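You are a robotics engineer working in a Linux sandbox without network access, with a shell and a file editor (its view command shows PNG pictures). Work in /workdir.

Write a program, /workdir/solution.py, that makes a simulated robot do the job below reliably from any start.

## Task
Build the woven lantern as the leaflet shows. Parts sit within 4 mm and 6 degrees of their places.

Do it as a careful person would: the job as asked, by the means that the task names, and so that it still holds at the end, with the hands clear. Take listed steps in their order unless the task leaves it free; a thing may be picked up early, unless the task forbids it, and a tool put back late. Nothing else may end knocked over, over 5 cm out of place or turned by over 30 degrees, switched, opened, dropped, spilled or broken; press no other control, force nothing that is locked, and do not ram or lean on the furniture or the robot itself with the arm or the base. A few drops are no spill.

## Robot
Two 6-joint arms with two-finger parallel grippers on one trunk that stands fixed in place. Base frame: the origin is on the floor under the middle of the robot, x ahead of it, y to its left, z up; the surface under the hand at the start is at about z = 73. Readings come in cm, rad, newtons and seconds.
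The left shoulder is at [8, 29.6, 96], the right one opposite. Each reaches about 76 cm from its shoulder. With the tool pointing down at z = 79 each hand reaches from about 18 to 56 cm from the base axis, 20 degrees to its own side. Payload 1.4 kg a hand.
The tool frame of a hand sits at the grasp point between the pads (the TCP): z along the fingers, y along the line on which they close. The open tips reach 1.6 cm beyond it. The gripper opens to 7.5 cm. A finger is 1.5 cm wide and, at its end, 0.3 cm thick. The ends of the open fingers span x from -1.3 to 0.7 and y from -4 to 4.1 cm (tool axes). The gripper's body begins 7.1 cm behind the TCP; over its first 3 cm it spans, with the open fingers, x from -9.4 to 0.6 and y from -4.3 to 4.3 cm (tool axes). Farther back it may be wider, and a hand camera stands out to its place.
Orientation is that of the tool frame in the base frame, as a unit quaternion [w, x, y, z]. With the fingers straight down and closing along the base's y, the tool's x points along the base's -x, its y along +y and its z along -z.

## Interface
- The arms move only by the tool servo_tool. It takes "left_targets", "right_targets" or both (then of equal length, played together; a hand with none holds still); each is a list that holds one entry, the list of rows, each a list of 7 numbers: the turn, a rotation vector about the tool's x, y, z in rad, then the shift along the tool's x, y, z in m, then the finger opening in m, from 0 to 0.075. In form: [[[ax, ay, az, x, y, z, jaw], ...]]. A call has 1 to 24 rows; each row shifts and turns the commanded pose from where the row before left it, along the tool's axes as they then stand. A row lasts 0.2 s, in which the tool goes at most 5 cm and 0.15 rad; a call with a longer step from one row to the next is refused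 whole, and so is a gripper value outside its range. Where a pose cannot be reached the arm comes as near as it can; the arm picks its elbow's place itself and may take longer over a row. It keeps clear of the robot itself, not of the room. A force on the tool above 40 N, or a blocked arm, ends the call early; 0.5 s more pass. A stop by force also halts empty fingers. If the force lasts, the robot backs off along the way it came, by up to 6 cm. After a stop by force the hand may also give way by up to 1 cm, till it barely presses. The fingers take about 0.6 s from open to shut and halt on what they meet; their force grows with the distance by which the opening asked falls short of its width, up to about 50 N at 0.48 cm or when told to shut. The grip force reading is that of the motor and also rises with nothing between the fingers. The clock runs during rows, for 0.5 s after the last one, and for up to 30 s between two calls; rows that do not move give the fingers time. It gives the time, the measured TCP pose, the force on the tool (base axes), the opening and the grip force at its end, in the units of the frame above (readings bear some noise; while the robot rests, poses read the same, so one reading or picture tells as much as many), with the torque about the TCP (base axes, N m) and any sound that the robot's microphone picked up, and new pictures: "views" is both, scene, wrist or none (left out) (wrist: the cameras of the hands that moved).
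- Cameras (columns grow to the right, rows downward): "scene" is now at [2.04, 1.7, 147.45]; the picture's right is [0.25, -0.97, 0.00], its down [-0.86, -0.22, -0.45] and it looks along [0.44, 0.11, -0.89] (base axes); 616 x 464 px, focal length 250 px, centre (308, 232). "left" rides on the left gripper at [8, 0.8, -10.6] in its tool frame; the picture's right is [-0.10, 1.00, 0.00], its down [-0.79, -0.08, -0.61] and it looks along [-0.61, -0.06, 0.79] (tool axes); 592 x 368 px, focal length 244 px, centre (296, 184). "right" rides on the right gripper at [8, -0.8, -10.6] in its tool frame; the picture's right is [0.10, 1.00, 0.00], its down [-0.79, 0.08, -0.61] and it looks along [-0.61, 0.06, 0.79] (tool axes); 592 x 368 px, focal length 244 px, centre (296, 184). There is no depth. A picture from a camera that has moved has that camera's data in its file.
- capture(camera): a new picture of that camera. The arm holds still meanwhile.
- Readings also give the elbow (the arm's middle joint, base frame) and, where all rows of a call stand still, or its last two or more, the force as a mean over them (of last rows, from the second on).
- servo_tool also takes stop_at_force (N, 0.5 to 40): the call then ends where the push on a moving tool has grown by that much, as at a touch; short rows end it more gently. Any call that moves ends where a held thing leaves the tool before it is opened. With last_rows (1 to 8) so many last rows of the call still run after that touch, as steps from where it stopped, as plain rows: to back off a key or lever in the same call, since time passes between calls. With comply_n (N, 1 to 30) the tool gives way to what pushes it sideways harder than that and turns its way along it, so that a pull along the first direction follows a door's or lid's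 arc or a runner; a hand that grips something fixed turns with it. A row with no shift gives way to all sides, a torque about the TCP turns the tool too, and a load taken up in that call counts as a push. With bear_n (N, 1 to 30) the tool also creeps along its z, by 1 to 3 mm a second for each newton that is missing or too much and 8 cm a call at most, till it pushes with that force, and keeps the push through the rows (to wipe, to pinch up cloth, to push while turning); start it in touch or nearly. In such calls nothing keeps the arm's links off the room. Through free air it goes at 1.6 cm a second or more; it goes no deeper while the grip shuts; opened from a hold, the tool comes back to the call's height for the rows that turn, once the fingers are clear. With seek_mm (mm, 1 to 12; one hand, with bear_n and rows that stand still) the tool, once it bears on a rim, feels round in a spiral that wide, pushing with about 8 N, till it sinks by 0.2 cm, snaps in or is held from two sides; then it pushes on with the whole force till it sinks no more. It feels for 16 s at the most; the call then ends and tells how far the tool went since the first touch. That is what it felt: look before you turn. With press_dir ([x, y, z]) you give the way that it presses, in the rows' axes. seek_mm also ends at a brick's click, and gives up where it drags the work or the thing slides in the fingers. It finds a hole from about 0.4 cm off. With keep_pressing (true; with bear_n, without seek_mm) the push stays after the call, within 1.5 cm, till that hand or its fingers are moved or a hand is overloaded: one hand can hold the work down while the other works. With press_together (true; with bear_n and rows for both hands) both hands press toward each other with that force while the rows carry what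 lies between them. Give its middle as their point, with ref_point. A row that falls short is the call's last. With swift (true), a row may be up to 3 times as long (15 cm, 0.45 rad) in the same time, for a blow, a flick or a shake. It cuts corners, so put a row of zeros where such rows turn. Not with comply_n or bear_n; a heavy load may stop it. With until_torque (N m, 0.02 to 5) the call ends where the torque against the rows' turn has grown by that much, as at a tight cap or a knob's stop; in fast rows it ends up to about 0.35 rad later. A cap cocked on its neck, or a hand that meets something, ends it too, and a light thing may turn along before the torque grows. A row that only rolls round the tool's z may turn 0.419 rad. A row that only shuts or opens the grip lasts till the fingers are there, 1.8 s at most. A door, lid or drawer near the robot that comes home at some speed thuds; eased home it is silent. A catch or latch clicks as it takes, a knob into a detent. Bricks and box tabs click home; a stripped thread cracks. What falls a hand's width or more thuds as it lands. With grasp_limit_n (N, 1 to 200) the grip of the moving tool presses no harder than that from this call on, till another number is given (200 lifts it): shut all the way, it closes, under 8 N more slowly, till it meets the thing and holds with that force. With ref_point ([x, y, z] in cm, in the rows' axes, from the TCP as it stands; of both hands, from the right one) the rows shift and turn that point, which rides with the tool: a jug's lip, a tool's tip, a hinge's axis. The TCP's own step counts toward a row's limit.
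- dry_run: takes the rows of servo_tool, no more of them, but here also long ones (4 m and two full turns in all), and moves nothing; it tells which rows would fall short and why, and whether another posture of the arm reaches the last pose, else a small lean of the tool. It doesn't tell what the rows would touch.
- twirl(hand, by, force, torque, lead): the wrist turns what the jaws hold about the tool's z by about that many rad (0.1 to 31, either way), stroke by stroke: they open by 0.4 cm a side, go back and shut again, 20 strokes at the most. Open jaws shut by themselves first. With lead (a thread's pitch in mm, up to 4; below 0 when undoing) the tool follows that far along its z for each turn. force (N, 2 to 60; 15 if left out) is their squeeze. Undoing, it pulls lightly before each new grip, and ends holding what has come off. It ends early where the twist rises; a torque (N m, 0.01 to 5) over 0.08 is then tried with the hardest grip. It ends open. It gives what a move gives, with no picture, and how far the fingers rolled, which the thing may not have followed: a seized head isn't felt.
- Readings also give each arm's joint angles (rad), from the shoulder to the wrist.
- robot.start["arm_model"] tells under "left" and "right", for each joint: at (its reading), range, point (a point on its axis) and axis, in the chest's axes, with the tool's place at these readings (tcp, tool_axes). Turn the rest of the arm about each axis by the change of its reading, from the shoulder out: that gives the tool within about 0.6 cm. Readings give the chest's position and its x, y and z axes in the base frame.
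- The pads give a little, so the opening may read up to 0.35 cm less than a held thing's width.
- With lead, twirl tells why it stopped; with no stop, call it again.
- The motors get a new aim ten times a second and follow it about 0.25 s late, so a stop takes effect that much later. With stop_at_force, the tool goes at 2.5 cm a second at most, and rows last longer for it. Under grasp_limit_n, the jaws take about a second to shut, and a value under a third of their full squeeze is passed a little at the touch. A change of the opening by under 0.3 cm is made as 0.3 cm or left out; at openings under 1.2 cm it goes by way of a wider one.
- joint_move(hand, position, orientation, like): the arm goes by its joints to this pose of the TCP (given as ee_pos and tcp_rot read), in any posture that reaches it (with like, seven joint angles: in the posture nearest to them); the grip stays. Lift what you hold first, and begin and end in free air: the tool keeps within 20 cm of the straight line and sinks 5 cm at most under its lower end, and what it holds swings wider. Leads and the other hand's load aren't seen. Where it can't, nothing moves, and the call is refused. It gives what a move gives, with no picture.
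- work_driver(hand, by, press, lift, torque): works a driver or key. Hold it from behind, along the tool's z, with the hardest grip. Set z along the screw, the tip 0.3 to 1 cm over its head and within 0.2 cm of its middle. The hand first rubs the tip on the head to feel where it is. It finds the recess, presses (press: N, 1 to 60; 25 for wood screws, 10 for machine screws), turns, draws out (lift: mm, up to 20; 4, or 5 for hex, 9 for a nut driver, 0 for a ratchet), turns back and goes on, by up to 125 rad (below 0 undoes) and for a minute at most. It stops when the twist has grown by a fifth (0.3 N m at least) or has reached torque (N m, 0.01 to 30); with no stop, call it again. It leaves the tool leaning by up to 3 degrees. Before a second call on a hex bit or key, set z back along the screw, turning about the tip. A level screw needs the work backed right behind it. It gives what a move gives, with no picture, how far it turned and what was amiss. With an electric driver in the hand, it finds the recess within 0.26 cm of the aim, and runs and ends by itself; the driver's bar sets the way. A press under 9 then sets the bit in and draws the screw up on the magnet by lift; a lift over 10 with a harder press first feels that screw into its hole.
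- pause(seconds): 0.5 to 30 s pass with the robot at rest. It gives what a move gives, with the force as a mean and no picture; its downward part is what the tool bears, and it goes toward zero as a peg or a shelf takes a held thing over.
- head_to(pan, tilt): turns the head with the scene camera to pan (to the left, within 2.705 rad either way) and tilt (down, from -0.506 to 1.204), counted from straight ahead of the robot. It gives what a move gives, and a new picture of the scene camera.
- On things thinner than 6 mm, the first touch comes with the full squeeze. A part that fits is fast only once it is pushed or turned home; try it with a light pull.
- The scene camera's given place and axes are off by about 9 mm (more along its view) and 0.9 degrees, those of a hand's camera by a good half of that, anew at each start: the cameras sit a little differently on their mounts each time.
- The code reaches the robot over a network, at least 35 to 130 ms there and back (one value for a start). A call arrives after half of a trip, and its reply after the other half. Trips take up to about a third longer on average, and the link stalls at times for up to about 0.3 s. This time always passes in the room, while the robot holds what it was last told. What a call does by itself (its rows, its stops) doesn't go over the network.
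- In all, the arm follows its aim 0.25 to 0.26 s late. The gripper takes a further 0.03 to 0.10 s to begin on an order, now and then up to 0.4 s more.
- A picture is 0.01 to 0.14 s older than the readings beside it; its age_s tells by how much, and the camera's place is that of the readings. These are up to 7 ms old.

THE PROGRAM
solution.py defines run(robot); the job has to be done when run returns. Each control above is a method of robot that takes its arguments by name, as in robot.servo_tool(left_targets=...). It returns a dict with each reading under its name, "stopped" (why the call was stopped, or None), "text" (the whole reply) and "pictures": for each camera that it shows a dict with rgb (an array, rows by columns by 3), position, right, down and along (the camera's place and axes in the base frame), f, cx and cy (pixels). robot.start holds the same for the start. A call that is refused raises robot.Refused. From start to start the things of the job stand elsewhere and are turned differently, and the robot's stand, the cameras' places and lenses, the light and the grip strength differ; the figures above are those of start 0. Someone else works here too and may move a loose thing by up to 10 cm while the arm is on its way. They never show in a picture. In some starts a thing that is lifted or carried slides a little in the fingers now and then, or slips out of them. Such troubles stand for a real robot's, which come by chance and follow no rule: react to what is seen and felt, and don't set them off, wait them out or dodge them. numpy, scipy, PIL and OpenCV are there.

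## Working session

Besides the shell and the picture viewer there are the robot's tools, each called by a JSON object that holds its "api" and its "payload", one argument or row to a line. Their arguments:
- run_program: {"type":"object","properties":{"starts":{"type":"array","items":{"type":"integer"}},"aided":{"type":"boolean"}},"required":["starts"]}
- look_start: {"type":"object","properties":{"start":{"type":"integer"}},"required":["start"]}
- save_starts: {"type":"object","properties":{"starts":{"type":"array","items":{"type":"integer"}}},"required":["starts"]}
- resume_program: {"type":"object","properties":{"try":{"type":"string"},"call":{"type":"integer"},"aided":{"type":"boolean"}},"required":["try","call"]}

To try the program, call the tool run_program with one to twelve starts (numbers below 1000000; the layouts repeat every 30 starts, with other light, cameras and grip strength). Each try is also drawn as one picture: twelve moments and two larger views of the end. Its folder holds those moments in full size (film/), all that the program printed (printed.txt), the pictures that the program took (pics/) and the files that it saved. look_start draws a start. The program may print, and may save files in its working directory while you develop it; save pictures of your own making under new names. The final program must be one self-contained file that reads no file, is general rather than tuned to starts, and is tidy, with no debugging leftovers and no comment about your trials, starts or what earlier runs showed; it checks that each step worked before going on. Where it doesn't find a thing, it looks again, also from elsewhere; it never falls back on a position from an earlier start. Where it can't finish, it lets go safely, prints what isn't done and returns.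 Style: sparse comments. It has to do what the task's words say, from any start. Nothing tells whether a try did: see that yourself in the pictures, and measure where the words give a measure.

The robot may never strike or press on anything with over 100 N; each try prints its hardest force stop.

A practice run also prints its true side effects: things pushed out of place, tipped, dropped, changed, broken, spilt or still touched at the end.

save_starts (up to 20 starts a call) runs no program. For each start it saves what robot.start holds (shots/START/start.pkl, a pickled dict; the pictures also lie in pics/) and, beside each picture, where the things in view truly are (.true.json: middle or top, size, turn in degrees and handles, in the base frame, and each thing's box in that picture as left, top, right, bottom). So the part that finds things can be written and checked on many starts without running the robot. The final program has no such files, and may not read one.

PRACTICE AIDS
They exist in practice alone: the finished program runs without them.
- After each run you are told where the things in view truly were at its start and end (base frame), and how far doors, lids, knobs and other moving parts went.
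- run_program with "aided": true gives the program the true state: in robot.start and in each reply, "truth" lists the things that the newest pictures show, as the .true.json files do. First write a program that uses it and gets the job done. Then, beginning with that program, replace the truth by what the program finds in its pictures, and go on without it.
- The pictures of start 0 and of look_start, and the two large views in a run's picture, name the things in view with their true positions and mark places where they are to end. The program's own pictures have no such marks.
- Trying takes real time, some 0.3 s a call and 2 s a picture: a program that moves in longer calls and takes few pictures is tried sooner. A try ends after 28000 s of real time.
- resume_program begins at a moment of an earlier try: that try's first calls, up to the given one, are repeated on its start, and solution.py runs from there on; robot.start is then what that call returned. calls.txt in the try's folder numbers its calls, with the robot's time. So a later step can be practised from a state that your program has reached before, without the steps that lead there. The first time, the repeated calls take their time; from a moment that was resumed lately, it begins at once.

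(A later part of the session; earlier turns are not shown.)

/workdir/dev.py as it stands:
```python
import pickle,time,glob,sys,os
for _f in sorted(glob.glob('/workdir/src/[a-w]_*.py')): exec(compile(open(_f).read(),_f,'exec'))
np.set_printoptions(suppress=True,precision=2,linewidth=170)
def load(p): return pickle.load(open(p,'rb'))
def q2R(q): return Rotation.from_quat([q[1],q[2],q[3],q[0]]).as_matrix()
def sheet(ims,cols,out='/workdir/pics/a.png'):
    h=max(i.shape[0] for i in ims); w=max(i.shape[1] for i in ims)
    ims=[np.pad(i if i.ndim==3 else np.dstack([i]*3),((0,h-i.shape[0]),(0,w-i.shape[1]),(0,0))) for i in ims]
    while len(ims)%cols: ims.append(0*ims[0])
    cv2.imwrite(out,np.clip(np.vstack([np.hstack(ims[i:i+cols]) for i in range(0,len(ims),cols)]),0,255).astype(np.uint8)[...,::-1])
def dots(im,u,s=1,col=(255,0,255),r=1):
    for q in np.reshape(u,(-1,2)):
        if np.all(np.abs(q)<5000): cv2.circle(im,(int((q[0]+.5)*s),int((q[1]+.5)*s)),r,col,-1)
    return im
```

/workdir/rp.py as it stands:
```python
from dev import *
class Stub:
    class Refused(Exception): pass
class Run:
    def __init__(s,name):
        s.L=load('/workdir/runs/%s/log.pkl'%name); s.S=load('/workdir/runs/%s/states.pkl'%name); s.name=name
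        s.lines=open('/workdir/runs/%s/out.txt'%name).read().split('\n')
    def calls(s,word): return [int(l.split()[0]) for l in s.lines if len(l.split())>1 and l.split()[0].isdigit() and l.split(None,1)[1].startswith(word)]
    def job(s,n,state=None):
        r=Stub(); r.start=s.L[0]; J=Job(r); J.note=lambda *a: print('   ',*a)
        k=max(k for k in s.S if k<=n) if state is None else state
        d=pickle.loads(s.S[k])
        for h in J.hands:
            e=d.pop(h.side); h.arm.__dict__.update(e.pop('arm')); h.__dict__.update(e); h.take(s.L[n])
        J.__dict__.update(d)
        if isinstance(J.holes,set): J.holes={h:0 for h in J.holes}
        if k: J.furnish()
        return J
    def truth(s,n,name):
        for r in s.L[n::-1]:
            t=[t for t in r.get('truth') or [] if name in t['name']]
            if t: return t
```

```bash
cd /workdir; grep -E "^(28[0-2]|51[0-8]|52[6-9]|53[0-5]) " runs/040_start149/out.txt | grep -vE "survey|stack|sight" | cut -c1-160; grep -E "^(44[6-9]|450|45[89]|46[0-9]) " runs/040_start151/out.txt | grep -vE "survey|stack|sight" | cut -c1-160; python3 - <<'E'
from rp import *
for name,part in (('040_start149','black lantern band'),('040_start149','crown'),('040_start151','crown')):
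    R=Run(name); last=None
    for n,r in enumerate(R.L):
        t=[x for x in r.get('truth') or [] if part in x['name']]
        if t and (last is None or np.abs(np.array(t[0]['centre'])-last).max()>.15) and t[0]['centre'][2]<75.5: print(name,part,n,t[0]['centre'],t[0].get('tilt')); last=np.array(t[0]['centre'])
R=Run('040_start149')
print([(n,R.L[n]['right_finger_gap'],R.L[n]['right_contact_force']) for n in range(512,520)])
ims=[R.L[n]['pictures'][k]['rgb'] for n in range(509,519) for k in R.L[n]['pictures']][-2:]
import PIL.Image as I
for r in ('040_start149','040_start151'):
    im=np.array(I.open(f'runs/{r}/film.png').convert('RGB'))[600:,:640]; ims.append(cv2.resize(im,(592,368)))
sheet(ims,2)
E
```

```text
281 locate left black band [-0.2   0.94  0.38] 0.8741980934576554
282 pick left black band [ 2.76 -2.    0.06] -0.03 51.836681874340655 19.683498079413685
282 TROUBLE add_ring Trouble('the black band is not under the hand') 
510 count [0, 1, 2, 3, 4, 5, 6, 7] [-0.2  -0.29 -0.38 -0.11 -0.03  0.33  0.19 -0.17]
510 STEP add_ring crown
514 locate right crown [ 0.12 -0.55  0.2 ] 0.9924252887029905
515 pick right crown [0.01 0.02 0.03] 0.83 20.85186973789731 40.00000000000001
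518 TROUBLE add_ring Trouble('the fingers have missed') 
527 anchor [-0.02 -0.09] 0.6
531 locate right crown [-0.05 -0.66  0.25] 0.971126344177458
532 pick right crown [-0.08  0.23  0.09] 0.71 21.015085682344644 40.00000000000001
446 count [0, 1, 2, 3, 4, 5, 6, 7] [ 0.18 -0.08 -0.08  0.01  0.02 -0.19 -0.14 -0.04]
446 STEP add_ring crown
449 locate right crown [-0.46 -0.12  0.07] 0.976919065952301
450 pick right crown [ 2.15 -1.84 -0.  ] 0.07 5.031701572480175 19.999999999999996
450 TROUBLE add_ring Trouble('the crown is not under the hand') 
459 anchor [-0.06  0.16] 0.45
462 locate right crown [-0.1   0.08  0.11] 0.9880935897827148
463 pick right crown [-0.02  0.15  0.06] 0.94 -1.9856177122285188 19.999999999999993
469 held crown 2.52 [ 0.   -0.03 -0.   -0.06  0.01 -0.05] 0.97
469 set down right crown [33. -1. 73.]
040_start149 black lantern band 0 [27.6, 56.5, 74.5] 0
040_start149 black lantern band 282 [34.2, 50.3, 74.5] 0
040_start149 black lantern band 297 [34.1, 50.3, 74.7] 2
040_start149 crown 0 [66.5, -5.6, 74.3] 0
040_start149 crown 517 [66.8, -5.5, 74.3] 0
040_start149 crown 535 [66.8, -5.3, 74.4] 1
040_start149 crown 539 [30.3, 0.3, 74.4] 0
040_start151 crown 0 [53.0, -25.8, 74.3] 0
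040_start151 crown 450 [61.0, -31.6, 74.3] 0
040_start151 crown 471 [32.7, -1.4, 74.6] 2
040_start151 crown 473 [32.8, -1.3, 74.3] 0
[(512, 2.76, [-0.2, 0.2, 0.1]), (513, 2.76, [-3.4, -0.6, 0.4]), (514, 7.49, [-1.4, -0.4, 0.2]), (515, 0.59, [-0.6, 0.8, 0.4]), (516, 0.59, [1.9, 0.2, 0.9]), (517, 3.01, [-1.1, 0.5, 5.4]), (518, 0.63, [-0.1, -0.6, 0.5]), (519, 0.63, [1.4, -0.7, 0.2])]
```

View /workdir/pics/a.png

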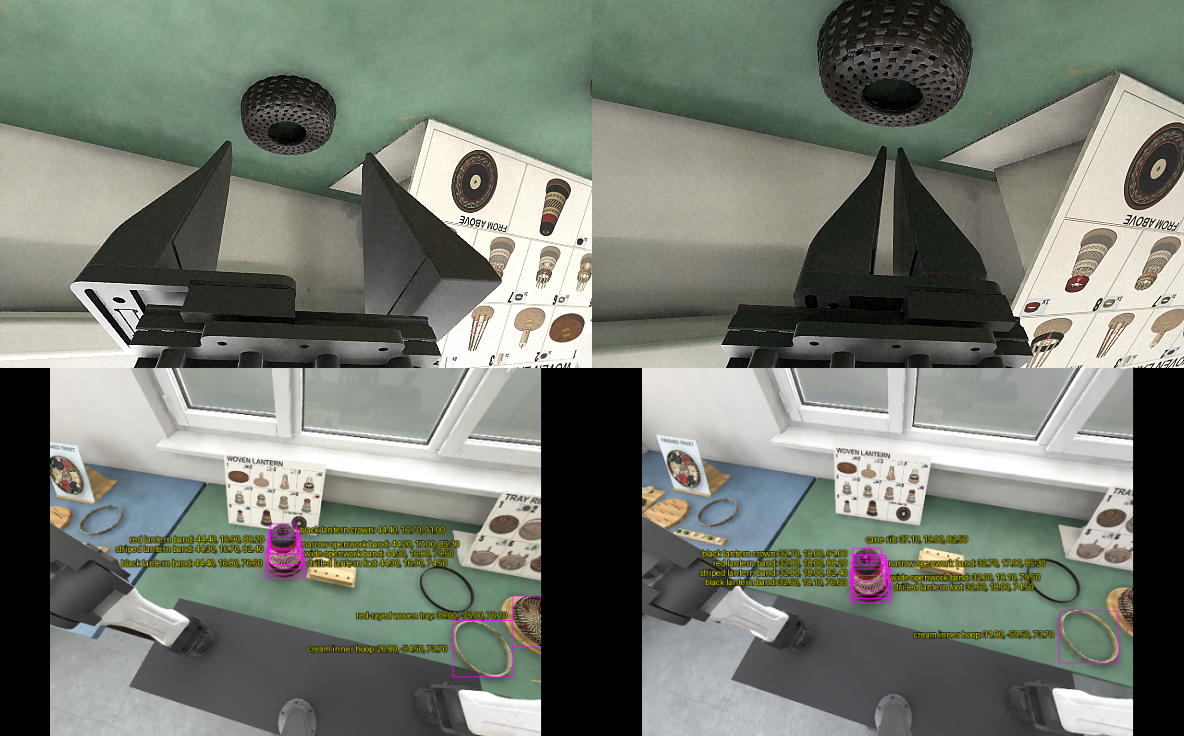

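```bash
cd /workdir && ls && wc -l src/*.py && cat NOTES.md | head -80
```

```text
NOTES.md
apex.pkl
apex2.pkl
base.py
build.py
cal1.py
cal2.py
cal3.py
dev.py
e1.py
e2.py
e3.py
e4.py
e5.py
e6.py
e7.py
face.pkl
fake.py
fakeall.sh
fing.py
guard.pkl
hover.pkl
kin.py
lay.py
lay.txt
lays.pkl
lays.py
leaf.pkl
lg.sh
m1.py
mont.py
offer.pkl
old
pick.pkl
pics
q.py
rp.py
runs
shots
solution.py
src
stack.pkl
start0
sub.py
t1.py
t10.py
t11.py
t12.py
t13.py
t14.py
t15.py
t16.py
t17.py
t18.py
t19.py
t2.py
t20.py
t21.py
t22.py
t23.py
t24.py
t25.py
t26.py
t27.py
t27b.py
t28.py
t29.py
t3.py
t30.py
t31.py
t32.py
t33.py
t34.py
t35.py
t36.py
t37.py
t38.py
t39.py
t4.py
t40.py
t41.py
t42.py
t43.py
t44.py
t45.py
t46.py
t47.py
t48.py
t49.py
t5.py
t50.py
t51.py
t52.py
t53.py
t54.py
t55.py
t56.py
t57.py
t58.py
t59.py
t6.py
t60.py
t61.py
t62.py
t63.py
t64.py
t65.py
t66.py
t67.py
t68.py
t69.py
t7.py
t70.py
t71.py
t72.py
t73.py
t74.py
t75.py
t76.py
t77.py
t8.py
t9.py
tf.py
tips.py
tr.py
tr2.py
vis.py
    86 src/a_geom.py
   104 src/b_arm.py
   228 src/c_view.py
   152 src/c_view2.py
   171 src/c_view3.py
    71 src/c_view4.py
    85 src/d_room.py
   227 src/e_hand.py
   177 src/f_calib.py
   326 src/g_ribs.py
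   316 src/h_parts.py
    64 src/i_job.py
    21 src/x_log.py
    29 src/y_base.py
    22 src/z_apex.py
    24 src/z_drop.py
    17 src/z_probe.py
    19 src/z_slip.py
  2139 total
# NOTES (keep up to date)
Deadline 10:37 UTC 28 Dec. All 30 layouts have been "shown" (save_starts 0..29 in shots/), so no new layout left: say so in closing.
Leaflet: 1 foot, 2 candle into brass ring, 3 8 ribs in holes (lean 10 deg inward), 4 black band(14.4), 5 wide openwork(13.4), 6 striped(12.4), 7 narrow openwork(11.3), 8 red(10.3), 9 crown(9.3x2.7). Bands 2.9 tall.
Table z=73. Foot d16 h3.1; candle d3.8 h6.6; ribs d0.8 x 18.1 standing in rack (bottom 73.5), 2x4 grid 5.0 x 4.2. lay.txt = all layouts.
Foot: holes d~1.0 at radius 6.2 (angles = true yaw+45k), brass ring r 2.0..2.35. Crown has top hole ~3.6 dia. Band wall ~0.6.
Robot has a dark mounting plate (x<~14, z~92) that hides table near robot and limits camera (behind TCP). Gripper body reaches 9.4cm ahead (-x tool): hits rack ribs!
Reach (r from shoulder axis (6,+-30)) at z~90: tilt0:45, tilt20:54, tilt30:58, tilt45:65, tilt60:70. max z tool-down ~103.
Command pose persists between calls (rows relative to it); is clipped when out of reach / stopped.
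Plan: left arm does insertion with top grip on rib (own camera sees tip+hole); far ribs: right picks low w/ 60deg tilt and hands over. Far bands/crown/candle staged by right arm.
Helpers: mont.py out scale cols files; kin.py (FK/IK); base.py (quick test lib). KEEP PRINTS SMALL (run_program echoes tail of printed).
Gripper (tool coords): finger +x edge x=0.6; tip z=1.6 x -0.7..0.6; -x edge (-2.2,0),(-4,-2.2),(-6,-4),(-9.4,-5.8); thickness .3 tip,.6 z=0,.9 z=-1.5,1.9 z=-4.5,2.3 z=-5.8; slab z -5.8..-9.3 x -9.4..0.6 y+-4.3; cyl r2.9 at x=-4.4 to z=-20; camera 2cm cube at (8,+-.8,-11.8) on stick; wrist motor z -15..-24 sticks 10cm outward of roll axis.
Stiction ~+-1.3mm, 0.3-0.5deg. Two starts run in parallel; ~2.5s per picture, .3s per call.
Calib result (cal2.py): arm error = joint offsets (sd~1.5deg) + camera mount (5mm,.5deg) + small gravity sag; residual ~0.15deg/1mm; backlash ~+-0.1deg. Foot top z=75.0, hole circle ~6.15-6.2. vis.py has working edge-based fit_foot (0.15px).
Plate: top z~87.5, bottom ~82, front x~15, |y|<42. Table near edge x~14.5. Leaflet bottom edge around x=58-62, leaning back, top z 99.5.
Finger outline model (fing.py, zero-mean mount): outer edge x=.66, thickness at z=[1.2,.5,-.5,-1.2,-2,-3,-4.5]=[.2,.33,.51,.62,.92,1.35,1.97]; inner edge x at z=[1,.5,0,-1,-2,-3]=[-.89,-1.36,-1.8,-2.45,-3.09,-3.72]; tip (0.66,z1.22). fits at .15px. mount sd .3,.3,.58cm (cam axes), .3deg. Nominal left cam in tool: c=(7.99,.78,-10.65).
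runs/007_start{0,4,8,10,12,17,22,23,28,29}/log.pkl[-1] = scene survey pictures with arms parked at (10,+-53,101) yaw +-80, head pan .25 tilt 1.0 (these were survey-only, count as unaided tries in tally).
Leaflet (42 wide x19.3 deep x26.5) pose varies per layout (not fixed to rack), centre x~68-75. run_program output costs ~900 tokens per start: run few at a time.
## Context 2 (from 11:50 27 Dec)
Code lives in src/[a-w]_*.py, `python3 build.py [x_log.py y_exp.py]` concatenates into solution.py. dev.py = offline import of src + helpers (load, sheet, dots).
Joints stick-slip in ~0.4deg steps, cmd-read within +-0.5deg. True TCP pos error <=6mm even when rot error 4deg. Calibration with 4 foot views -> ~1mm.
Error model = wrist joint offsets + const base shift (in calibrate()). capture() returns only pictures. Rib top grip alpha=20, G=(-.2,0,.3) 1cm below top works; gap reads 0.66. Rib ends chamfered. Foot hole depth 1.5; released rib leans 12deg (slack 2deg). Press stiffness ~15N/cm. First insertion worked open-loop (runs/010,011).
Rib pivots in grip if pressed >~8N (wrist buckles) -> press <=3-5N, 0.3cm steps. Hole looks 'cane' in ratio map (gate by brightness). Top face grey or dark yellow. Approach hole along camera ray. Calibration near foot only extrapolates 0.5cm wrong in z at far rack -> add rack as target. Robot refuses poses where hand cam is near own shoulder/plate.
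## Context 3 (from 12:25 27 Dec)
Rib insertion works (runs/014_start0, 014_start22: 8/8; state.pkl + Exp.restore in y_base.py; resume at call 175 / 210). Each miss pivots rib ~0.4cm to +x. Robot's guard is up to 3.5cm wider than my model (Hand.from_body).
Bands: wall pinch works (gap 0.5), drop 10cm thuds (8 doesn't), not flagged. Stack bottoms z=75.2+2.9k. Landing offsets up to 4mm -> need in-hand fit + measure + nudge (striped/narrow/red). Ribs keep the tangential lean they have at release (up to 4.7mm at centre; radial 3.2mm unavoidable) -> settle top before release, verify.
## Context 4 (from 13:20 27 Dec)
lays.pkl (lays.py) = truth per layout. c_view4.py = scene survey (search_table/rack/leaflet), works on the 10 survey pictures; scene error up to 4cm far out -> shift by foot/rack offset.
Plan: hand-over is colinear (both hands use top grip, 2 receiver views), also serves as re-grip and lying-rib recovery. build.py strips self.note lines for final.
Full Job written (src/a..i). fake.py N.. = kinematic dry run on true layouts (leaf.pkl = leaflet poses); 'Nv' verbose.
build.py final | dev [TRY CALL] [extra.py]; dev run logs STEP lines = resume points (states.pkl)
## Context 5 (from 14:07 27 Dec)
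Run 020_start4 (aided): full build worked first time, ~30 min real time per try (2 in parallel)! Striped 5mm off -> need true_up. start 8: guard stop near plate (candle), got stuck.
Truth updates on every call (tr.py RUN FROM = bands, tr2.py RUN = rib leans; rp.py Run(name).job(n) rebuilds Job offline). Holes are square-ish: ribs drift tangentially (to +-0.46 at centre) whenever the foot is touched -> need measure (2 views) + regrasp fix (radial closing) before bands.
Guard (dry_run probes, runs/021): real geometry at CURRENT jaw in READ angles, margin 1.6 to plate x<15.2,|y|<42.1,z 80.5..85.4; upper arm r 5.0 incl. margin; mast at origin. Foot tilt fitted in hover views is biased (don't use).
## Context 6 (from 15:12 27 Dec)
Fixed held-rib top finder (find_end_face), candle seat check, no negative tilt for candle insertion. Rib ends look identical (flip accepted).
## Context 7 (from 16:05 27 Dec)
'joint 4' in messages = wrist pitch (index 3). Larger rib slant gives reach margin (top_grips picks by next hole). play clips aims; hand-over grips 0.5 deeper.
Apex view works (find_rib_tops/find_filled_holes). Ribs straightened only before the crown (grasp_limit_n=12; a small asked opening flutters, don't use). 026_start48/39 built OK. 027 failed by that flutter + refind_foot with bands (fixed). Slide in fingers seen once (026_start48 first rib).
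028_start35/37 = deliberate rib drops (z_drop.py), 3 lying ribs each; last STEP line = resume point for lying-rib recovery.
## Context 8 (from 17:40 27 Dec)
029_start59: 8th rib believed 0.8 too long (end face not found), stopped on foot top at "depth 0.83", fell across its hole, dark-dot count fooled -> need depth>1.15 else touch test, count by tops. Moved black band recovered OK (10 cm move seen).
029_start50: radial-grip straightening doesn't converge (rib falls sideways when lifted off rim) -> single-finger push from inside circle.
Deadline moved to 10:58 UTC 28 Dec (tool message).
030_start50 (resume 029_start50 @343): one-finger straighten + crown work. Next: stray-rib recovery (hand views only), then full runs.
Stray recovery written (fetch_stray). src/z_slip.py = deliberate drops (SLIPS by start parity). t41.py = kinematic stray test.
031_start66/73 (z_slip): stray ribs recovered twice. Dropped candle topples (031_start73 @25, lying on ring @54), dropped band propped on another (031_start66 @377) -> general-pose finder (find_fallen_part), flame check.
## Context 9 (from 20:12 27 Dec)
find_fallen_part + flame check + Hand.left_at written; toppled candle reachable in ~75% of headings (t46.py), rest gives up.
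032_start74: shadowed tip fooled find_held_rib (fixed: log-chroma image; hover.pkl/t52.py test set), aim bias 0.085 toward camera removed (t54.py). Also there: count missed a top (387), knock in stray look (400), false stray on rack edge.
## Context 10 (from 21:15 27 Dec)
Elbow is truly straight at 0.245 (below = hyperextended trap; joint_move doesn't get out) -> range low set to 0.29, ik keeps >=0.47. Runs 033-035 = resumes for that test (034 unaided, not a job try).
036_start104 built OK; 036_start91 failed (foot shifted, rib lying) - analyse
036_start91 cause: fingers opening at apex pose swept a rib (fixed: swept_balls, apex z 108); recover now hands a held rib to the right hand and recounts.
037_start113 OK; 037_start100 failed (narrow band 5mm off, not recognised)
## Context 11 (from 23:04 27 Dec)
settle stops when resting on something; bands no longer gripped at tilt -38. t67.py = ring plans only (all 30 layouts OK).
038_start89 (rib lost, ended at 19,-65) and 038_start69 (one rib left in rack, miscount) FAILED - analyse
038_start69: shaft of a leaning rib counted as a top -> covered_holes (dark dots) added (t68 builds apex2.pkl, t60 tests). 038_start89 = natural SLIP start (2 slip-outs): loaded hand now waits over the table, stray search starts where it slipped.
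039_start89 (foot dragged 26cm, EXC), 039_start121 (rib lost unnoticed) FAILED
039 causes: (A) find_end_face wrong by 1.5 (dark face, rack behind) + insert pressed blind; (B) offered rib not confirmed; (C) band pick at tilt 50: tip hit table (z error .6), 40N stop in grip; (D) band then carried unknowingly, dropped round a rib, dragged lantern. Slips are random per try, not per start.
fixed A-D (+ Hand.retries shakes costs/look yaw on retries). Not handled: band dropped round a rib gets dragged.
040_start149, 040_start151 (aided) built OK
```

```bash
cd /workdir && cat build.py && cat src/a_geom.py src/b_arm.py src/d_room.py
```

```text
# build.py final | dev [TRY CALL] [extra.py]
import glob,sys,re
src=''.join(open(f).read() for f in sorted(glob.glob('/workdir/src/[a-w]_*.py')))
a=sys.argv[1:]
if a[0]=='final': src=re.sub(r'(?m)^ *self\.note\(.*\n','',src)
else:
    ex=[x for x in a[1:] if x.endswith('.py')]; a=[x for x in a if x not in ex]
    src+='RESUME=%r\n'%((a[1],int(a[2])) if len(a)>1 else None,)+''.join(open('/workdir/src/'+f).read() for f in ['x_log.py','y_base.py']+ex)
open('/workdir/solution.py','w').write(src.rstrip()+'\n')
"""Builds the woven lantern. Lengths are in cm, poses are 4x4 matrices in the base frame."""
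import itertools

import cv2
import numpy as np
from scipy import ndimage
from scipy.optimize import least_squares, linear_sum_assignment
from scipy.sparse.csgraph import dijkstra
from scipy.spatial.transform import Rotation

TABLE = 73.0
FOOT_R, FOOT_TOP, RING_TOP = 8.0, 75.0, 76.1
HOLE_CIRCLE, HOLE_R, HOLE_DEPTH = 6.15, 0.49, 1.5
LEAN = np.radians(10)
RIB_R, RIB_LEN, RIB_TOP = 0.4, 18.1, 91.3
RACK_TOP, RACK_DEPTH = 76.45, 2.95
RACK_BLOCK, RACK_PLATE = np.array([4.34, 8.23, 0]), np.array([4.64, 9.52, 0])
RACK_HOLES = np.array([(x, y, 0) for x in (-2.5, 2.5) for y in (-6.3, -2.1, 2.1, 6.3)])
LEAFLET_UP = np.array([0.45, 0, 0.893])
X, Y, Z = np.eye(3)


class Trouble(Exception):
    """A step did not work."""


def unit(v):
    return v / np.linalg.norm(v, axis=-1, keepdims=True)


def turn(v):
    return Rotation.from_rotvec(v).as_matrix()


def turn_of(R):
    return Rotation.from_matrix(R).as_rotvec()


def pose(p=(0, 0, 0), R=np.eye(3)):
    T = np.eye(4)
    T[:3, :3], T[:3, 3] = R, p
    return T


def inv(T):
    return pose(-T[:3, :3].T @ T[:3, 3], T[:3, :3].T)


def apply(T, P):
    return np.asarray(P) @ np.swapaxes(T[..., :3, :3], -1, -2) + (T[..., None, :3, 3] if T.ndim > 2 else T[:3, 3])


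def nudged(T, v):
    """T turned about its own origin by v[:3] and shifted by v[3:], both along the outer axes."""
    return pose(T[:3, 3] + v[3:], turn(v[:3]) @ T[:3, :3])


def shifted(T, d):
    return pose(T[:3, 3] + d, T[:3, :3])


def offset(A, B):
    return np.r_[turn_of(B[:3, :3] @ A[:3, :3].T), B[:3, 3] - A[:3, 3]]


def level(angle):
    return np.stack([np.cos(angle), np.sin(angle), 0 * np.asarray(angle)], -1)


def around(n):
    return level(np.arange(n) * 2 * np.pi / n)


def heading(v):
    return np.arctan2(v[..., 1], v[..., 0])


def attitude(yaw, tilt):
    """Fingers down, then swung by tilt toward the direction yaw."""
    return turn(yaw * Z) @ turn(-tilt * Y) @ np.diag([-1.0, 1, -1])


def line(a, b, step):
    return np.linspace(a, b, int(np.linalg.norm(np.subtract(b, a)) / step) + 2)


JOINTS = [0, 1, 3, 4, 5, 6]
LEVER = np.array([45, 45, 35, 25, 25, 12.0])
FINGER_Z = np.array([-5.8, -4.5, -3, -2, -1.2, -0.5, 0.5, 1.2, 1.6])
FINGER_THICK = np.array([2.3, 1.97, 1.35, 0.92, 0.62, 0.51, 0.33, 0.2, 0.2])
FINGER_BACK = np.array([-9.4, -6.9, -4.9, -3.8, -3.1, -2.6, -1.6, -0.9, -0.7])
FINGER_FRONT = 0.66


def hand_balls(gap):
    """Balls (x, y, z, radius) in the tool frame that fill the gripper."""
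    balls = []
    for z in (1.35, 0.8, 0.2, -0.5, -1.3, -2.2, -3.2, -4.2, -5.2):
        thick = np.interp(z, FINGER_Z, FINGER_THICK)
        r = max(thick / 2, 0.17)
        for x in line(FINGER_FRONT - r, np.interp(z, FINGER_Z, FINGER_BACK) + r, max(0.7, 2 * r)):
            balls += [(x, s * (gap / 2 + r), z, r) for s in (-1, 1)]
    wide = max(4.3, gap / 2 + 2.3) - 1
    balls += [(x, y, z, 1) for x in line(-8.4, -0.4, 2.1) for y in line(-wide, wide, 2.3) for z in (-6.8, -8.6)]
    balls += [(-4.4, 0, z, 3.1) for z in (-12, -15, -18)]
    balls += [(x, 0, z, 1.2) for x, z in ((0, -13), (2.5, -13), (5, -12.6))]
    return np.array(balls + [(7.9, y, -12.3, 1.9) for y in (-0.6, 0.6)])


def swept_balls(gap):
    """Balls round the space between the fingers, which they sweep as they open."""
    edge = (0, 1.1), (-1.2, 0.2), (-2.3, -0.9), (-3.6, -2.2), (-5.2, -3.6), (0.2, -0.5), (0.2, -2.1), (0.2, -3.7)
    return np.array([(x, y, z, 0.4) for x, z in edge for y in line(-gap / 2, gap / 2, 2)[1:-1]]).reshape(-1, 4)


class Arm:
    """Kinematics of one arm. Its angles q are true ones: the readings plus the calibrated errors."""

    def __init__(self, start, side):
        model, chest = start["arm_model"][side], np.array(start["chest position"])
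        self.at, self.range = np.array(model["at"])[JOINTS], np.array(model["range"])[JOINTS]
        self.range[2, 0] = 0.29  # just short of the stretched elbow
        self.point, self.axis = np.array(model["point"])[JOINTS] + chest, unit(np.array(model["axis"])[JOINTS])
        self.tool0 = pose(model["tcp"] + chest, turn(turn_of(np.array(model["tool_axes"]).T)))
        self.cross = np.cross(np.eye(3), self.axis[:, None])
        self.zero, self.sag, self.shift = np.zeros(6), np.zeros(6), np.zeros(3)

    def links(self, q):
        a = (np.asarray(q) - self.at)[..., None, None]
        L = np.zeros(a.shape[:-2] + (4, 4))
        R = np.eye(3) + np.sin(a) * self.cross + (1 - np.cos(a)) * (self.cross @ self.cross)
        L[..., :3, :3], L[..., :3, 3], L[..., 3, 3] = R, self.point - np.einsum("...ij,...j", R, self.point), 1
        L[..., 0, :3, 3] += self.shift
        for i in range(1, 6):
            L[..., i, :, :] = L[..., i - 1, :, :] @ L[..., i, :, :]
        return L

    def fk(self, q):
        return self.links(q)[..., 5, :, :] @ self.tool0

    def skeleton(self, q):
        L = self.links(q)
        R = L[..., :3, :3]
        points = np.einsum("...ij,...j", R, self.point) + L[..., :3, 3]
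        return L[..., 5, :, :] @ self.tool0, points, np.einsum("...ij,...j", R, self.axis)

    def weight(self, q):
        """Gravity's torque on each joint in N m."""
        T, P, A = self.skeleton(q)
        masses = (P[2], 1.2, 2), (P[3], 1.0, 3), (P[4], 0.5, 4), (apply(T, [-4.4, 0, -11]), 0.9, 6)
        return sum(0.098 * m * np.sum(np.cross(Z, c - P) * A, 1) * (np.arange(6) < n) for c, m, n in masses)

    def true_angles(self, read):
        return read + self.zero + self.sag * self.weight(read)

    def read_angles(self, q):
        return q - self.zero - self.sag * self.weight(q - self.zero)

    def bearing(self, p):
        return heading(np.asarray(p)[:2] - self.point[0, :2])

    def ik(self, goal, q=None, spare=0.06):
        """Angles that give the pose and keep `spare` from the joints' ends, or None."""
        if q is None:
            q = np.array([self.axis[0, 2] * self.bearing(goal[:3, 3]), 0.4, 1.5, 0.9, np.pi / 2, 0])
        low, high = (self.range + self.zero[:, None] + [spare, -spare]).T
        low[2] += 2 * spare
        for _ in range(40):
            T, P, A = self.skeleton(q)
            e = offset(T, goal) * [20, 20, 20, 1, 1, 1]
            if np.abs(e).max() < 0.005:
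                return q
            J = np.r_[20 * A.T, np.cross(A, T[:3, 3] - P).T]
            dq = np.linalg.solve(J.T @ J + 0.3 * np.eye(6), J.T @ e)
            q, before = np.clip(q + dq * min(1, 0.5 / np.abs(dq).max()), low, high), q
            if np.abs(q - before).max() < 1e-5:
                break
        return None

    def balls(self, q, tool_balls):
        """Centres and radii of balls that fill the forearm, the wrist and what rides on the tool."""
        T, P, A = self.skeleton(q)
        elbow, wrist, bend = P[..., 2, :], P[..., 3, :], P[..., 4, :]
        out = A[..., 4, :]
        limb = [(elbow + u * (wrist - elbow), 4.8 - 1.3 * u) for u in np.linspace(0, 1, 6)]
        limb += [(bend, 3.6), (bend + 3 * out, 3.6), ((bend + wrist) / 2, 3.6), (bend - 4 * out, 3.2)]
        centres = np.stack([c for c, _ in limb], -2)
        return np.concatenate([centres, apply(T, tool_balls[:, :3])], -2), np.r_[[r for _, r in limb], tool_balls[:, 3]]


def rod(a, b, radius):
    def distance(P):
        u = np.clip(np.sum((P - a) * (b - a), -1) / np.sum((b - a) ** 2, -1), 0, 1)
        return np.linalg.norm(P - a - u[..., None] * (b - a), axis=-1) - radius
    return distance


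def beyond(d):
    return np.linalg.norm(np.maximum(d, 0), axis=-1) + np.minimum(d.max(-1), 0)


def box(T, half):
    return lambda P: beyond(np.abs(apply(inv(T), P)) - half)


def drum(centre, radius, top):
    return lambda P: beyond(np.stack([np.linalg.norm(P[..., :2] - centre[:2], axis=-1) - radius, P[..., 2] - top], -1))


def leaflet_solid(T):
    board, stand = box(T @ pose([10, 0, 13]), [10.5, 21.5, 14]), T[:3, :3] @ np.cross(LEAFLET_UP, Y)
    return lambda P: np.maximum(board(P), (P - T[:3, 3]) @ stand - 0.5)


def cloud(centres, radii):
    def distance(P):
        squares = np.sum(P ** 2, -1)[..., None] - 2 * P @ centres.T + np.sum(centres ** 2, 1)
        return np.min(np.sqrt(np.maximum(squares, 0)) - radii, -1)
    return distance


def moved(balls, T):
    balls = np.asarray(balls)
    return np.c_[apply(T, balls[:, :3]), balls[:, 3]]


def rib_balls(rib):
    return np.c_[apply(rib, line(0 * Z, RIB_LEN * Z, 0.75)), np.full(26, RIB_R)]


def rib_solid(rib):
    return rod(rib[:3, 3], apply(rib, (RIB_LEN - RIB_R) * Z), RIB_R + 0.05)


def shortest_way(start, goal, clearance, margin, low, high):
    """Corners of a path in joint space that keeps the margin, but for its ends, where there may be less."""
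    ends = np.array([start, goal])
    at_ends = clearance(ends)

    def free(q):
        from_ends = np.linalg.norm((q[:, None] - ends) * LEVER, axis=-1)
        return clearance(q) >= np.minimum(margin, np.min(at_ends - 0.15 + 0.12 * from_ends, 1))

    def passable(a, b):
        steps = line(a * LEVER, b * LEVER, 1.0) / LEVER
        return free(steps[::5]).all() and free(steps).all()

    if passable(start, goal):
        return [start, goal]
    random, nodes, known = np.random.default_rng(0), ends, {(0, 1): False}
    for width in (6, 10, 14, 20, 26):
        along = np.clip(random.uniform(-0.25, 1.25, (90, 1)), 0, 1)
        new = np.clip(start + along * (goal - start) + random.normal(size=(90, 6)) * width / np.maximum(LEVER, 30), low, high)
        nodes = np.vstack([nodes, new[clearance(new) > margin]])
        cost = np.linalg.norm((nodes[:, None] - nodes) * LEVER, axis=-1) + 4
        for (i, j), good in known.items():
            cost[i, j] = cost[j, i] = cost[i, j] * good
        for _ in range(250):
            before = dijkstra(cost, indices=1, return_predecessors=True)[1]
            if before[0] < 0:
                break
            way = [0]
            while way[-1] != 1:
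                way.append(before[way[-1]])
            for i, j in map(sorted, zip(way, way[1:])):
                if (i, j) not in known:
                    known[i, j] = passable(nodes[i], nodes[j])
                if not known[i, j]:
                    cost[i, j] = cost[j, i] = 0
                    break
            else:
                return list(nodes[way])
    raise Trouble("there is no free way for the arm")
```

```bash
cd /workdir && cat src/e_hand.py src/i_job.py
```

```text
class Hand:
    """Moves one arm in true poses and keeps it clear of the room's solids."""

    def __init__(self, robot, side, solids):
        self.robot, self.side, self.solids = robot, side, solids
        self.arm, self.as_read = Arm(robot.start, side), Arm(robot.start, side)
        self.take(robot.start)
        self.aim, self.jaw, self.first_gap = self.read, 7.5, self.gap
        self.table = table_colour(robot.start["pictures"][side])
        self.nominal_mount = inv(self.arm.fk(self.read)) @ View(robot.start["pictures"][side]).T
        self.mount, self.other, self.calibrated = self.nominal_mount, None, False
        self.holds, self.left_at, self.slips, self.retries = None, {}, [], 0
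        self.hold(None, None)

    def hold(self, name, held):
        """Notes what is in the fingers, and its pose in the tool frame; or where it has left them."""
        if self.holds and not name:
            self.left_at[self.holds] = pose([*(self.T @ self.held)[:2, 3], TABLE])
        self.holds, self.held = name, held
        self.load = NO_BALLS if name is None else rib_balls(held) if name == "rib" else SHAPES[name].balls(held)

    def check_hold(self):
        if self.holds and abs(self.gap - self.jaw) < 0.25:
            name = self.holds
            self.slips.append(apply(self.T, self.load[:, :3]).mean(0))
            self.hold(None, None)
            raise Trouble(f"the {name} is not in the fingers")

    def take(self, reply):
        self.reply = reply
        self.read = np.array(reply[self.side + "_joint angles"])[JOINTS]
        self.gap = reply[self.side + "_finger_gap"]
        self.force = np.array(reply[self.side + "_contact_force"])

    @property
    def q(self):
        return self.arm.true_angles(self.read)

    @property
    def T(self):
        return self.arm.fk(self.q)

    def clearance(self, q, ignore=(), jaw=None, load=None):
        jaw = self.gap if jaw is None else jaw
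        if load is None:
            load = self.load if self.holds else swept_balls(jaw)
        riders = np.vstack([hand_balls(jaw), load])
        P, radii = self.arm.balls(q, riders)
        solids = [solid for name, solid in self.solids.items() if name not in ignore]
        if "arm" not in ignore:
            solids.append(cloud(*self.other.arm.balls(self.other.q, np.vstack([COARSE_HAND, self.other.load[::3]]))))
        room = np.min([(solid(P) - radii).min(-1) for solid in solids], 0)
        return np.minimum(room, self.from_body(q, riders))

    def from_body(self, q, riders):
        """How far the hand is from the trunk and the upper arm, less what the robot itself keeps clear."""
        T, joints, _ = self.as_read.skeleton(q - self.arm.zero)
        P, joints = apply(T, riders[:, :3]), joints[..., None, :]
        shoulder = rod(self.arm.point[0] - 6 * Z, self.arm.point[0] + 3 * Z, 3.8)
        upper_arm = rod(joints[..., 1, :, :], joints[..., 2, :, :], 3.8)
        return np.min([(part(P) - riders[:, 3]).min(-1) for part in (PLATE, MAST, shoulder, upper_arm)], 0) - 1.7

    def play(self, aims, jaw=None, step=4.5, rest=0, picture=False, **options):
        """Runs through commanded joint angles. The jaws close at the outset, but open only at the end."""
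        jaw = self.jaw if jaw is None or self.holds else jaw
        rows, last, on_the_way, self.jaw = [], self.aim, min(jaw, self.jaw), jaw
        for aim in aims:
            aim = np.clip(aim, *(self.arm.range + [0.01, -0.01]).T)
            fine = self.arm.fk(np.linspace(last, aim, 9))
            sizes = np.linalg.norm([offset(a, b).reshape(2, 3) for a, b in zip(fine, fine[1:])], axis=2)
            poses = self.arm.fk(np.linspace(last, aim, int(8 * np.max(sizes / [min(0.135, step / 20), step])) + 2))
            rows += [offset(pose(), inv(a) @ b) * [1, 1, 1, 0.01, 0.01, 0.01] for a, b in zip(poses, poses[1:])]
            last = aim
        rows = [[*map(float, row), on_the_way / 100] for row in rows]
        rows += [[0] * 6 + [jaw / 100]] * max(rest, 3 * (jaw > on_the_way))
        for i in range(0, len(rows), 24):
            views = "wrist" if picture and i + 24 >= len(rows) else "none"
            self.take(self.robot.servo_tool(**{self.side + "_targets": [rows[i:i + 24]]}, views=views, **options))
            self.aim = self.read
            self.check_hold()
            short = "out of reach" in self.reply["text"]
            if self.reply["stopped"] or short and np.abs((last - self.read) * LEVER).max() > 2:
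                raise Trouble(f"the {self.side} arm was held up")
            self.aim = self.read if short else last

    def travel(self, q, margin=2.0, jaw=None, **options):
        """Goes to these angles round whatever stands in the way, the slower the nearer it comes to things."""
        low, high = (self.arm.range + [0.15, -0.15]).T
        clearance = lambda q: self.clearance(q, jaw=self.gap if jaw is None else min(jaw, self.gap))
        way, aims = shortest_way(self.q, q, clearance, margin, low, high), []
        for a, b in zip(way, way[1:]):
            fine = line(a * LEVER, b * LEVER, 0.5) / LEVER
            speed = np.clip(0.8 * ndimage.minimum_filter1d(clearance(fine), 7), 1.5, 4.5)
            aims += [*fine[:-1][np.diff(np.cumsum(0.5 / speed).astype(int)) > 0], b, b]
        self.play([self.arm.read_angles(aim) for aim in aims], jaw, **options)

    def glide(self, goal, **options):
        """Goes straight to a pose."""
        start, q, aims = self.T, self.q, []
        lead, way = self.aim - self.read, offset(start, goal)
        for u in line(0, 1, 1.5 / (np.linalg.norm(way * [20, 20, 20, 1, 1, 1]) + 0.1))[1:]:
            reached = self.arm.ik(nudged(start, u * way), q, -0.01)
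            if reached is not None:
                q = reached
                aims.append(self.arm.read_angles(q) + lead * (1 - u))
        if reached is None:
            raise Trouble("a pose is out of reach")
        self.play(aims, **options)

    def nudge(self, move, **options):
        """Moves the command by a small turn about the TCP and a shift."""
        T, P, A = self.arm.skeleton(self.q)
        J = np.r_[A.T, np.cross(A, T[:3, 3] - P).T] * [[20], [20], [20], [1], [1], [1]]
        dq = np.linalg.solve(J.T @ J + 0.5 * np.eye(6), J.T @ (move * [20, 20, 20, 1, 1, 1]))
        self.play([self.aim + dq], **options)

    def correction(self, goal, point):
        """The step that brings a point of the tool to its place in the goal; its attitude matters less."""
        T = self.T
        spin = offset(T, goal)[:3]
        spin *= max(0, 1 - 0.006 / (np.linalg.norm(spin) + 1e-9))
        return np.r_[spin, apply(goal, point) - apply(T, point) - np.cross(spin, T[:3, :3] @ point)]

    def settle(self, goal, within=0.2, point=np.zeros(3), tries=4):
        """Brings a point of the tool to its place in the goal, unless the hand has come to rest on something."""
        for _ in range(tries):
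            if np.linalg.norm(apply(goal, point) - apply(self.T, point)) < within:
                break
            if self.arm.fk(self.read)[2, 3] - self.arm.fk(self.aim)[2, 3] > 0.55:
                self.note("rests", apply(goal, point) - apply(self.T, point), self.force)
                return self.ease()
            self.nudge(0.8 * self.correction(goal, point))

    def ease(self):
        self.play([(self.aim + self.read) / 2])

    def shove(self, goal, point, way):
        """Brings a point of the tool up to its place in the goal, in ever shorter steps along this way."""
        for _ in range(7):
            left = (apply(goal, point) - apply(self.T, point)) @ way
            if left < 0.07:
                break
            self.nudge(0.6 * (self.correction(shifted(goal, -left * way), point) + np.r_[0, 0, 0, left * way]))

    def judge(self, poses, ignore=(), jaw=None, load=None):
        """The least clearance over these poses, from the joints' ends too, or None if one is out of reach."""
        qs = [None]
        for T in poses:
            qs.append(self.arm.ik(T, qs[-1]))
            if qs[-1] is None:
                return None
        qs = np.array(qs[1:])
        return min(self.clearance(qs, ignore, jaw, load).min(), 12 * np.abs((qs - self.arm.zero)[..., None] - self.arm.range).min())

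    def choose(self, options, enough, ignore=(), jaw=None, load=None):
        """From (cost, poses, result) options, the result with the best clearance less cost, and that clearance.

        The costs are shaken up for each retry, so that what has failed is tried in another way.
        """
        best, random = (-np.inf, None, -np.inf), np.random.default_rng(self.retries)
        options = [(cost + 0.25 * random.random() * (self.retries > 1), *rest) for cost, *rest in options]
        for cost, poses, result in sorted(options, key=lambda option: option[0]):
            if enough - cost <= best[0]:
                break
            room = self.judge(poses, ignore, jaw, load)
            if room is not None and min(room, enough) - cost > best[0]:
                best = min(room, enough) - cost, result, room
        return best[1:]

    def go(self, goal, **options):
        q = self.arm.ik(goal)
        if q is None:
            raise Trouble("a pose is out of reach")
        self.travel(q, **options)

    def seize(self, jaw, most=5):
        """Moves the fingers till they meet something before the given opening; if that fails, they go back."""
        before = self.jaw
        try:
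            self.play([], jaw, rest=3)
            if not 0.3 < abs(self.gap - jaw) < most:
                raise Trouble("the fingers have missed")
        except Trouble:
            self.let_go(before)
            raise

    def let_go(self, jaw):
        self.hold(None, None)
        self.play([], jaw, rest=3)

    def rise(self, shift, **options):
        """Backs off by a shift; the hand swings outward at the end of its reach, and gives way to the trunk."""
        axis, own = np.cross(level(self.arm.bearing(self.T[:3, 3])), Z), hand_balls(self.gap)
        for ahead, swing in itertools.product((0, 1, 2.5, 5), (0, 0.05, 0.1, 0.2, 0.3)):
            goal = nudged(self.T, np.r_[swing * axis, shift + ahead * X])
            q = self.arm.ik(goal, self.q, 0.03)
            if q is not None and self.from_body(q, own) > 0.1:
                return self.glide(goal, step=1.5, **options)

    def park(self):
        """Goes out of the way; with a load, only as far as the table lies under it."""
        place = WAITING if self.holds else PARKED
        if np.abs(self.read - place).max() > 0.1:
            self.travel(self.arm.true_angles(place))

    def view(self, hidden=None):
        """The newest picture; with hidden balls given, the robot is masked as well."""
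        pictures = self.reply["pictures"]
        if self.side not in pictures:
            pictures = self.robot.capture(camera=self.side)["pictures"]
        hidden = () if hidden is None else np.vstack([hidden, PLATE_EDGE, moved(hand_balls(self.gap), self.T)])
        return View(pictures[self.side], self.T @ self.mount, self.table, hidden)

    def own_view(self, hidden=None):
        """The same in the tool frame."""
        view = self.view(hidden)
        view.T = self.mount
        return view


PARKED, WAITING = np.array([[-1.4, 0.02, 1.68, 1.4, 1.57, 0], [-0.62, 0.12, 1.55, 1.18, 1.57, 0]])
NO_BALLS = np.zeros((0, 4))
PLATE, MAST = box(pose([0, 0, 83]), [15.2, 42.2, 2.5]), rod(85 * Z, 150 * Z, 4.5)
PLATE_EDGE = np.array([(x, y, 85, 1.5) for x in (15, 13, 11) for y in range(-42, 43)])
COARSE_HAND = np.array([(0, 0, -0.5, 2.5), (-3, 0, -4, 4), (-4.4, 0, -8, 6.8), (-4.4, 0, -15, 4), (7, 0, -12, 3.5)])


class Job(Sighting, Ribs, Parts):
    def __init__(self, robot):
        self.robot = robot
        self.solids = {"things": box(pose([60, 0, 80]), [45, 70, 12]), "leaflet": box(pose([70, 20, 85]), [15, 40, 15])}
        self.hands = self.left, self.right = Hand(robot, "left", self.solids), Hand(robot, "right", self.solids)
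        self.left.other, self.right.other = self.right, self.left
        self.at, self.slots, self.holes, self.placed = {}, set(range(8)), {}, []
        self.good_grip = True

    def build(self):
        self.attempt(self.get_bearings)
        self.attempt(self.add_candle)
        while len(self.holes) < 8:
            self.attempt(self.add_rib)
        for name in STACK[:-1]:
            self.attempt(self.add_ring, name)
        self.attempt(self.true_ribs)
        self.attempt(self.add_ring, "crown")

    def attempt(self, step, *args):
        for retries in range(6):
            self.left.retries = self.right.retries = retries
            try:
                if retries:
                    self.recover()
                return step(*args)
            except Exception as trouble:
                self.note("TROUBLE", step.__name__, repr(trouble), '' if isinstance(trouble, Trouble) else __import__('traceback').format_exc())
                if retries == 5:
                    raise Trouble(str(trouble)) from None

    def recover(self):
        """Backs off, and finds out anew where everything is."""
        for hand in self.hands:
            hand.rise(4 * Z)
        if self.left.calibrated:
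            for hand in self.hands:
                if hand.holds in SHAPES:
                    self.set_down(hand)
            if self.left.holds:
                self.hand_over(self.left)
            self.survey()
            self.refind_foot()

    def withdraw(self):
        for hand in self.hands:
            try:
                hand.rise(4 * Z)
                if hand.holds:
                    (self.lay_down_rib if hand.holds == "rib" else self.set_down)(hand)
                hand.park()
            except (Trouble, self.robot.Refused) as trouble:
                print(f"The {hand.side} hand could not be drawn back: {trouble}.")


def run(robot):
    job = Job(robot)
    try:
        job.build()
        print("The lantern is built.")
    except Trouble as trouble:
        missing = [name for name in ["candle"] + STACK if name not in job.placed]
        print(f"Not finished: {trouble}. Ribs missing: {8 - len(job.holes)}; parts missing: {', '.join(missing) or 'none'}.")
    job.withdraw()
```

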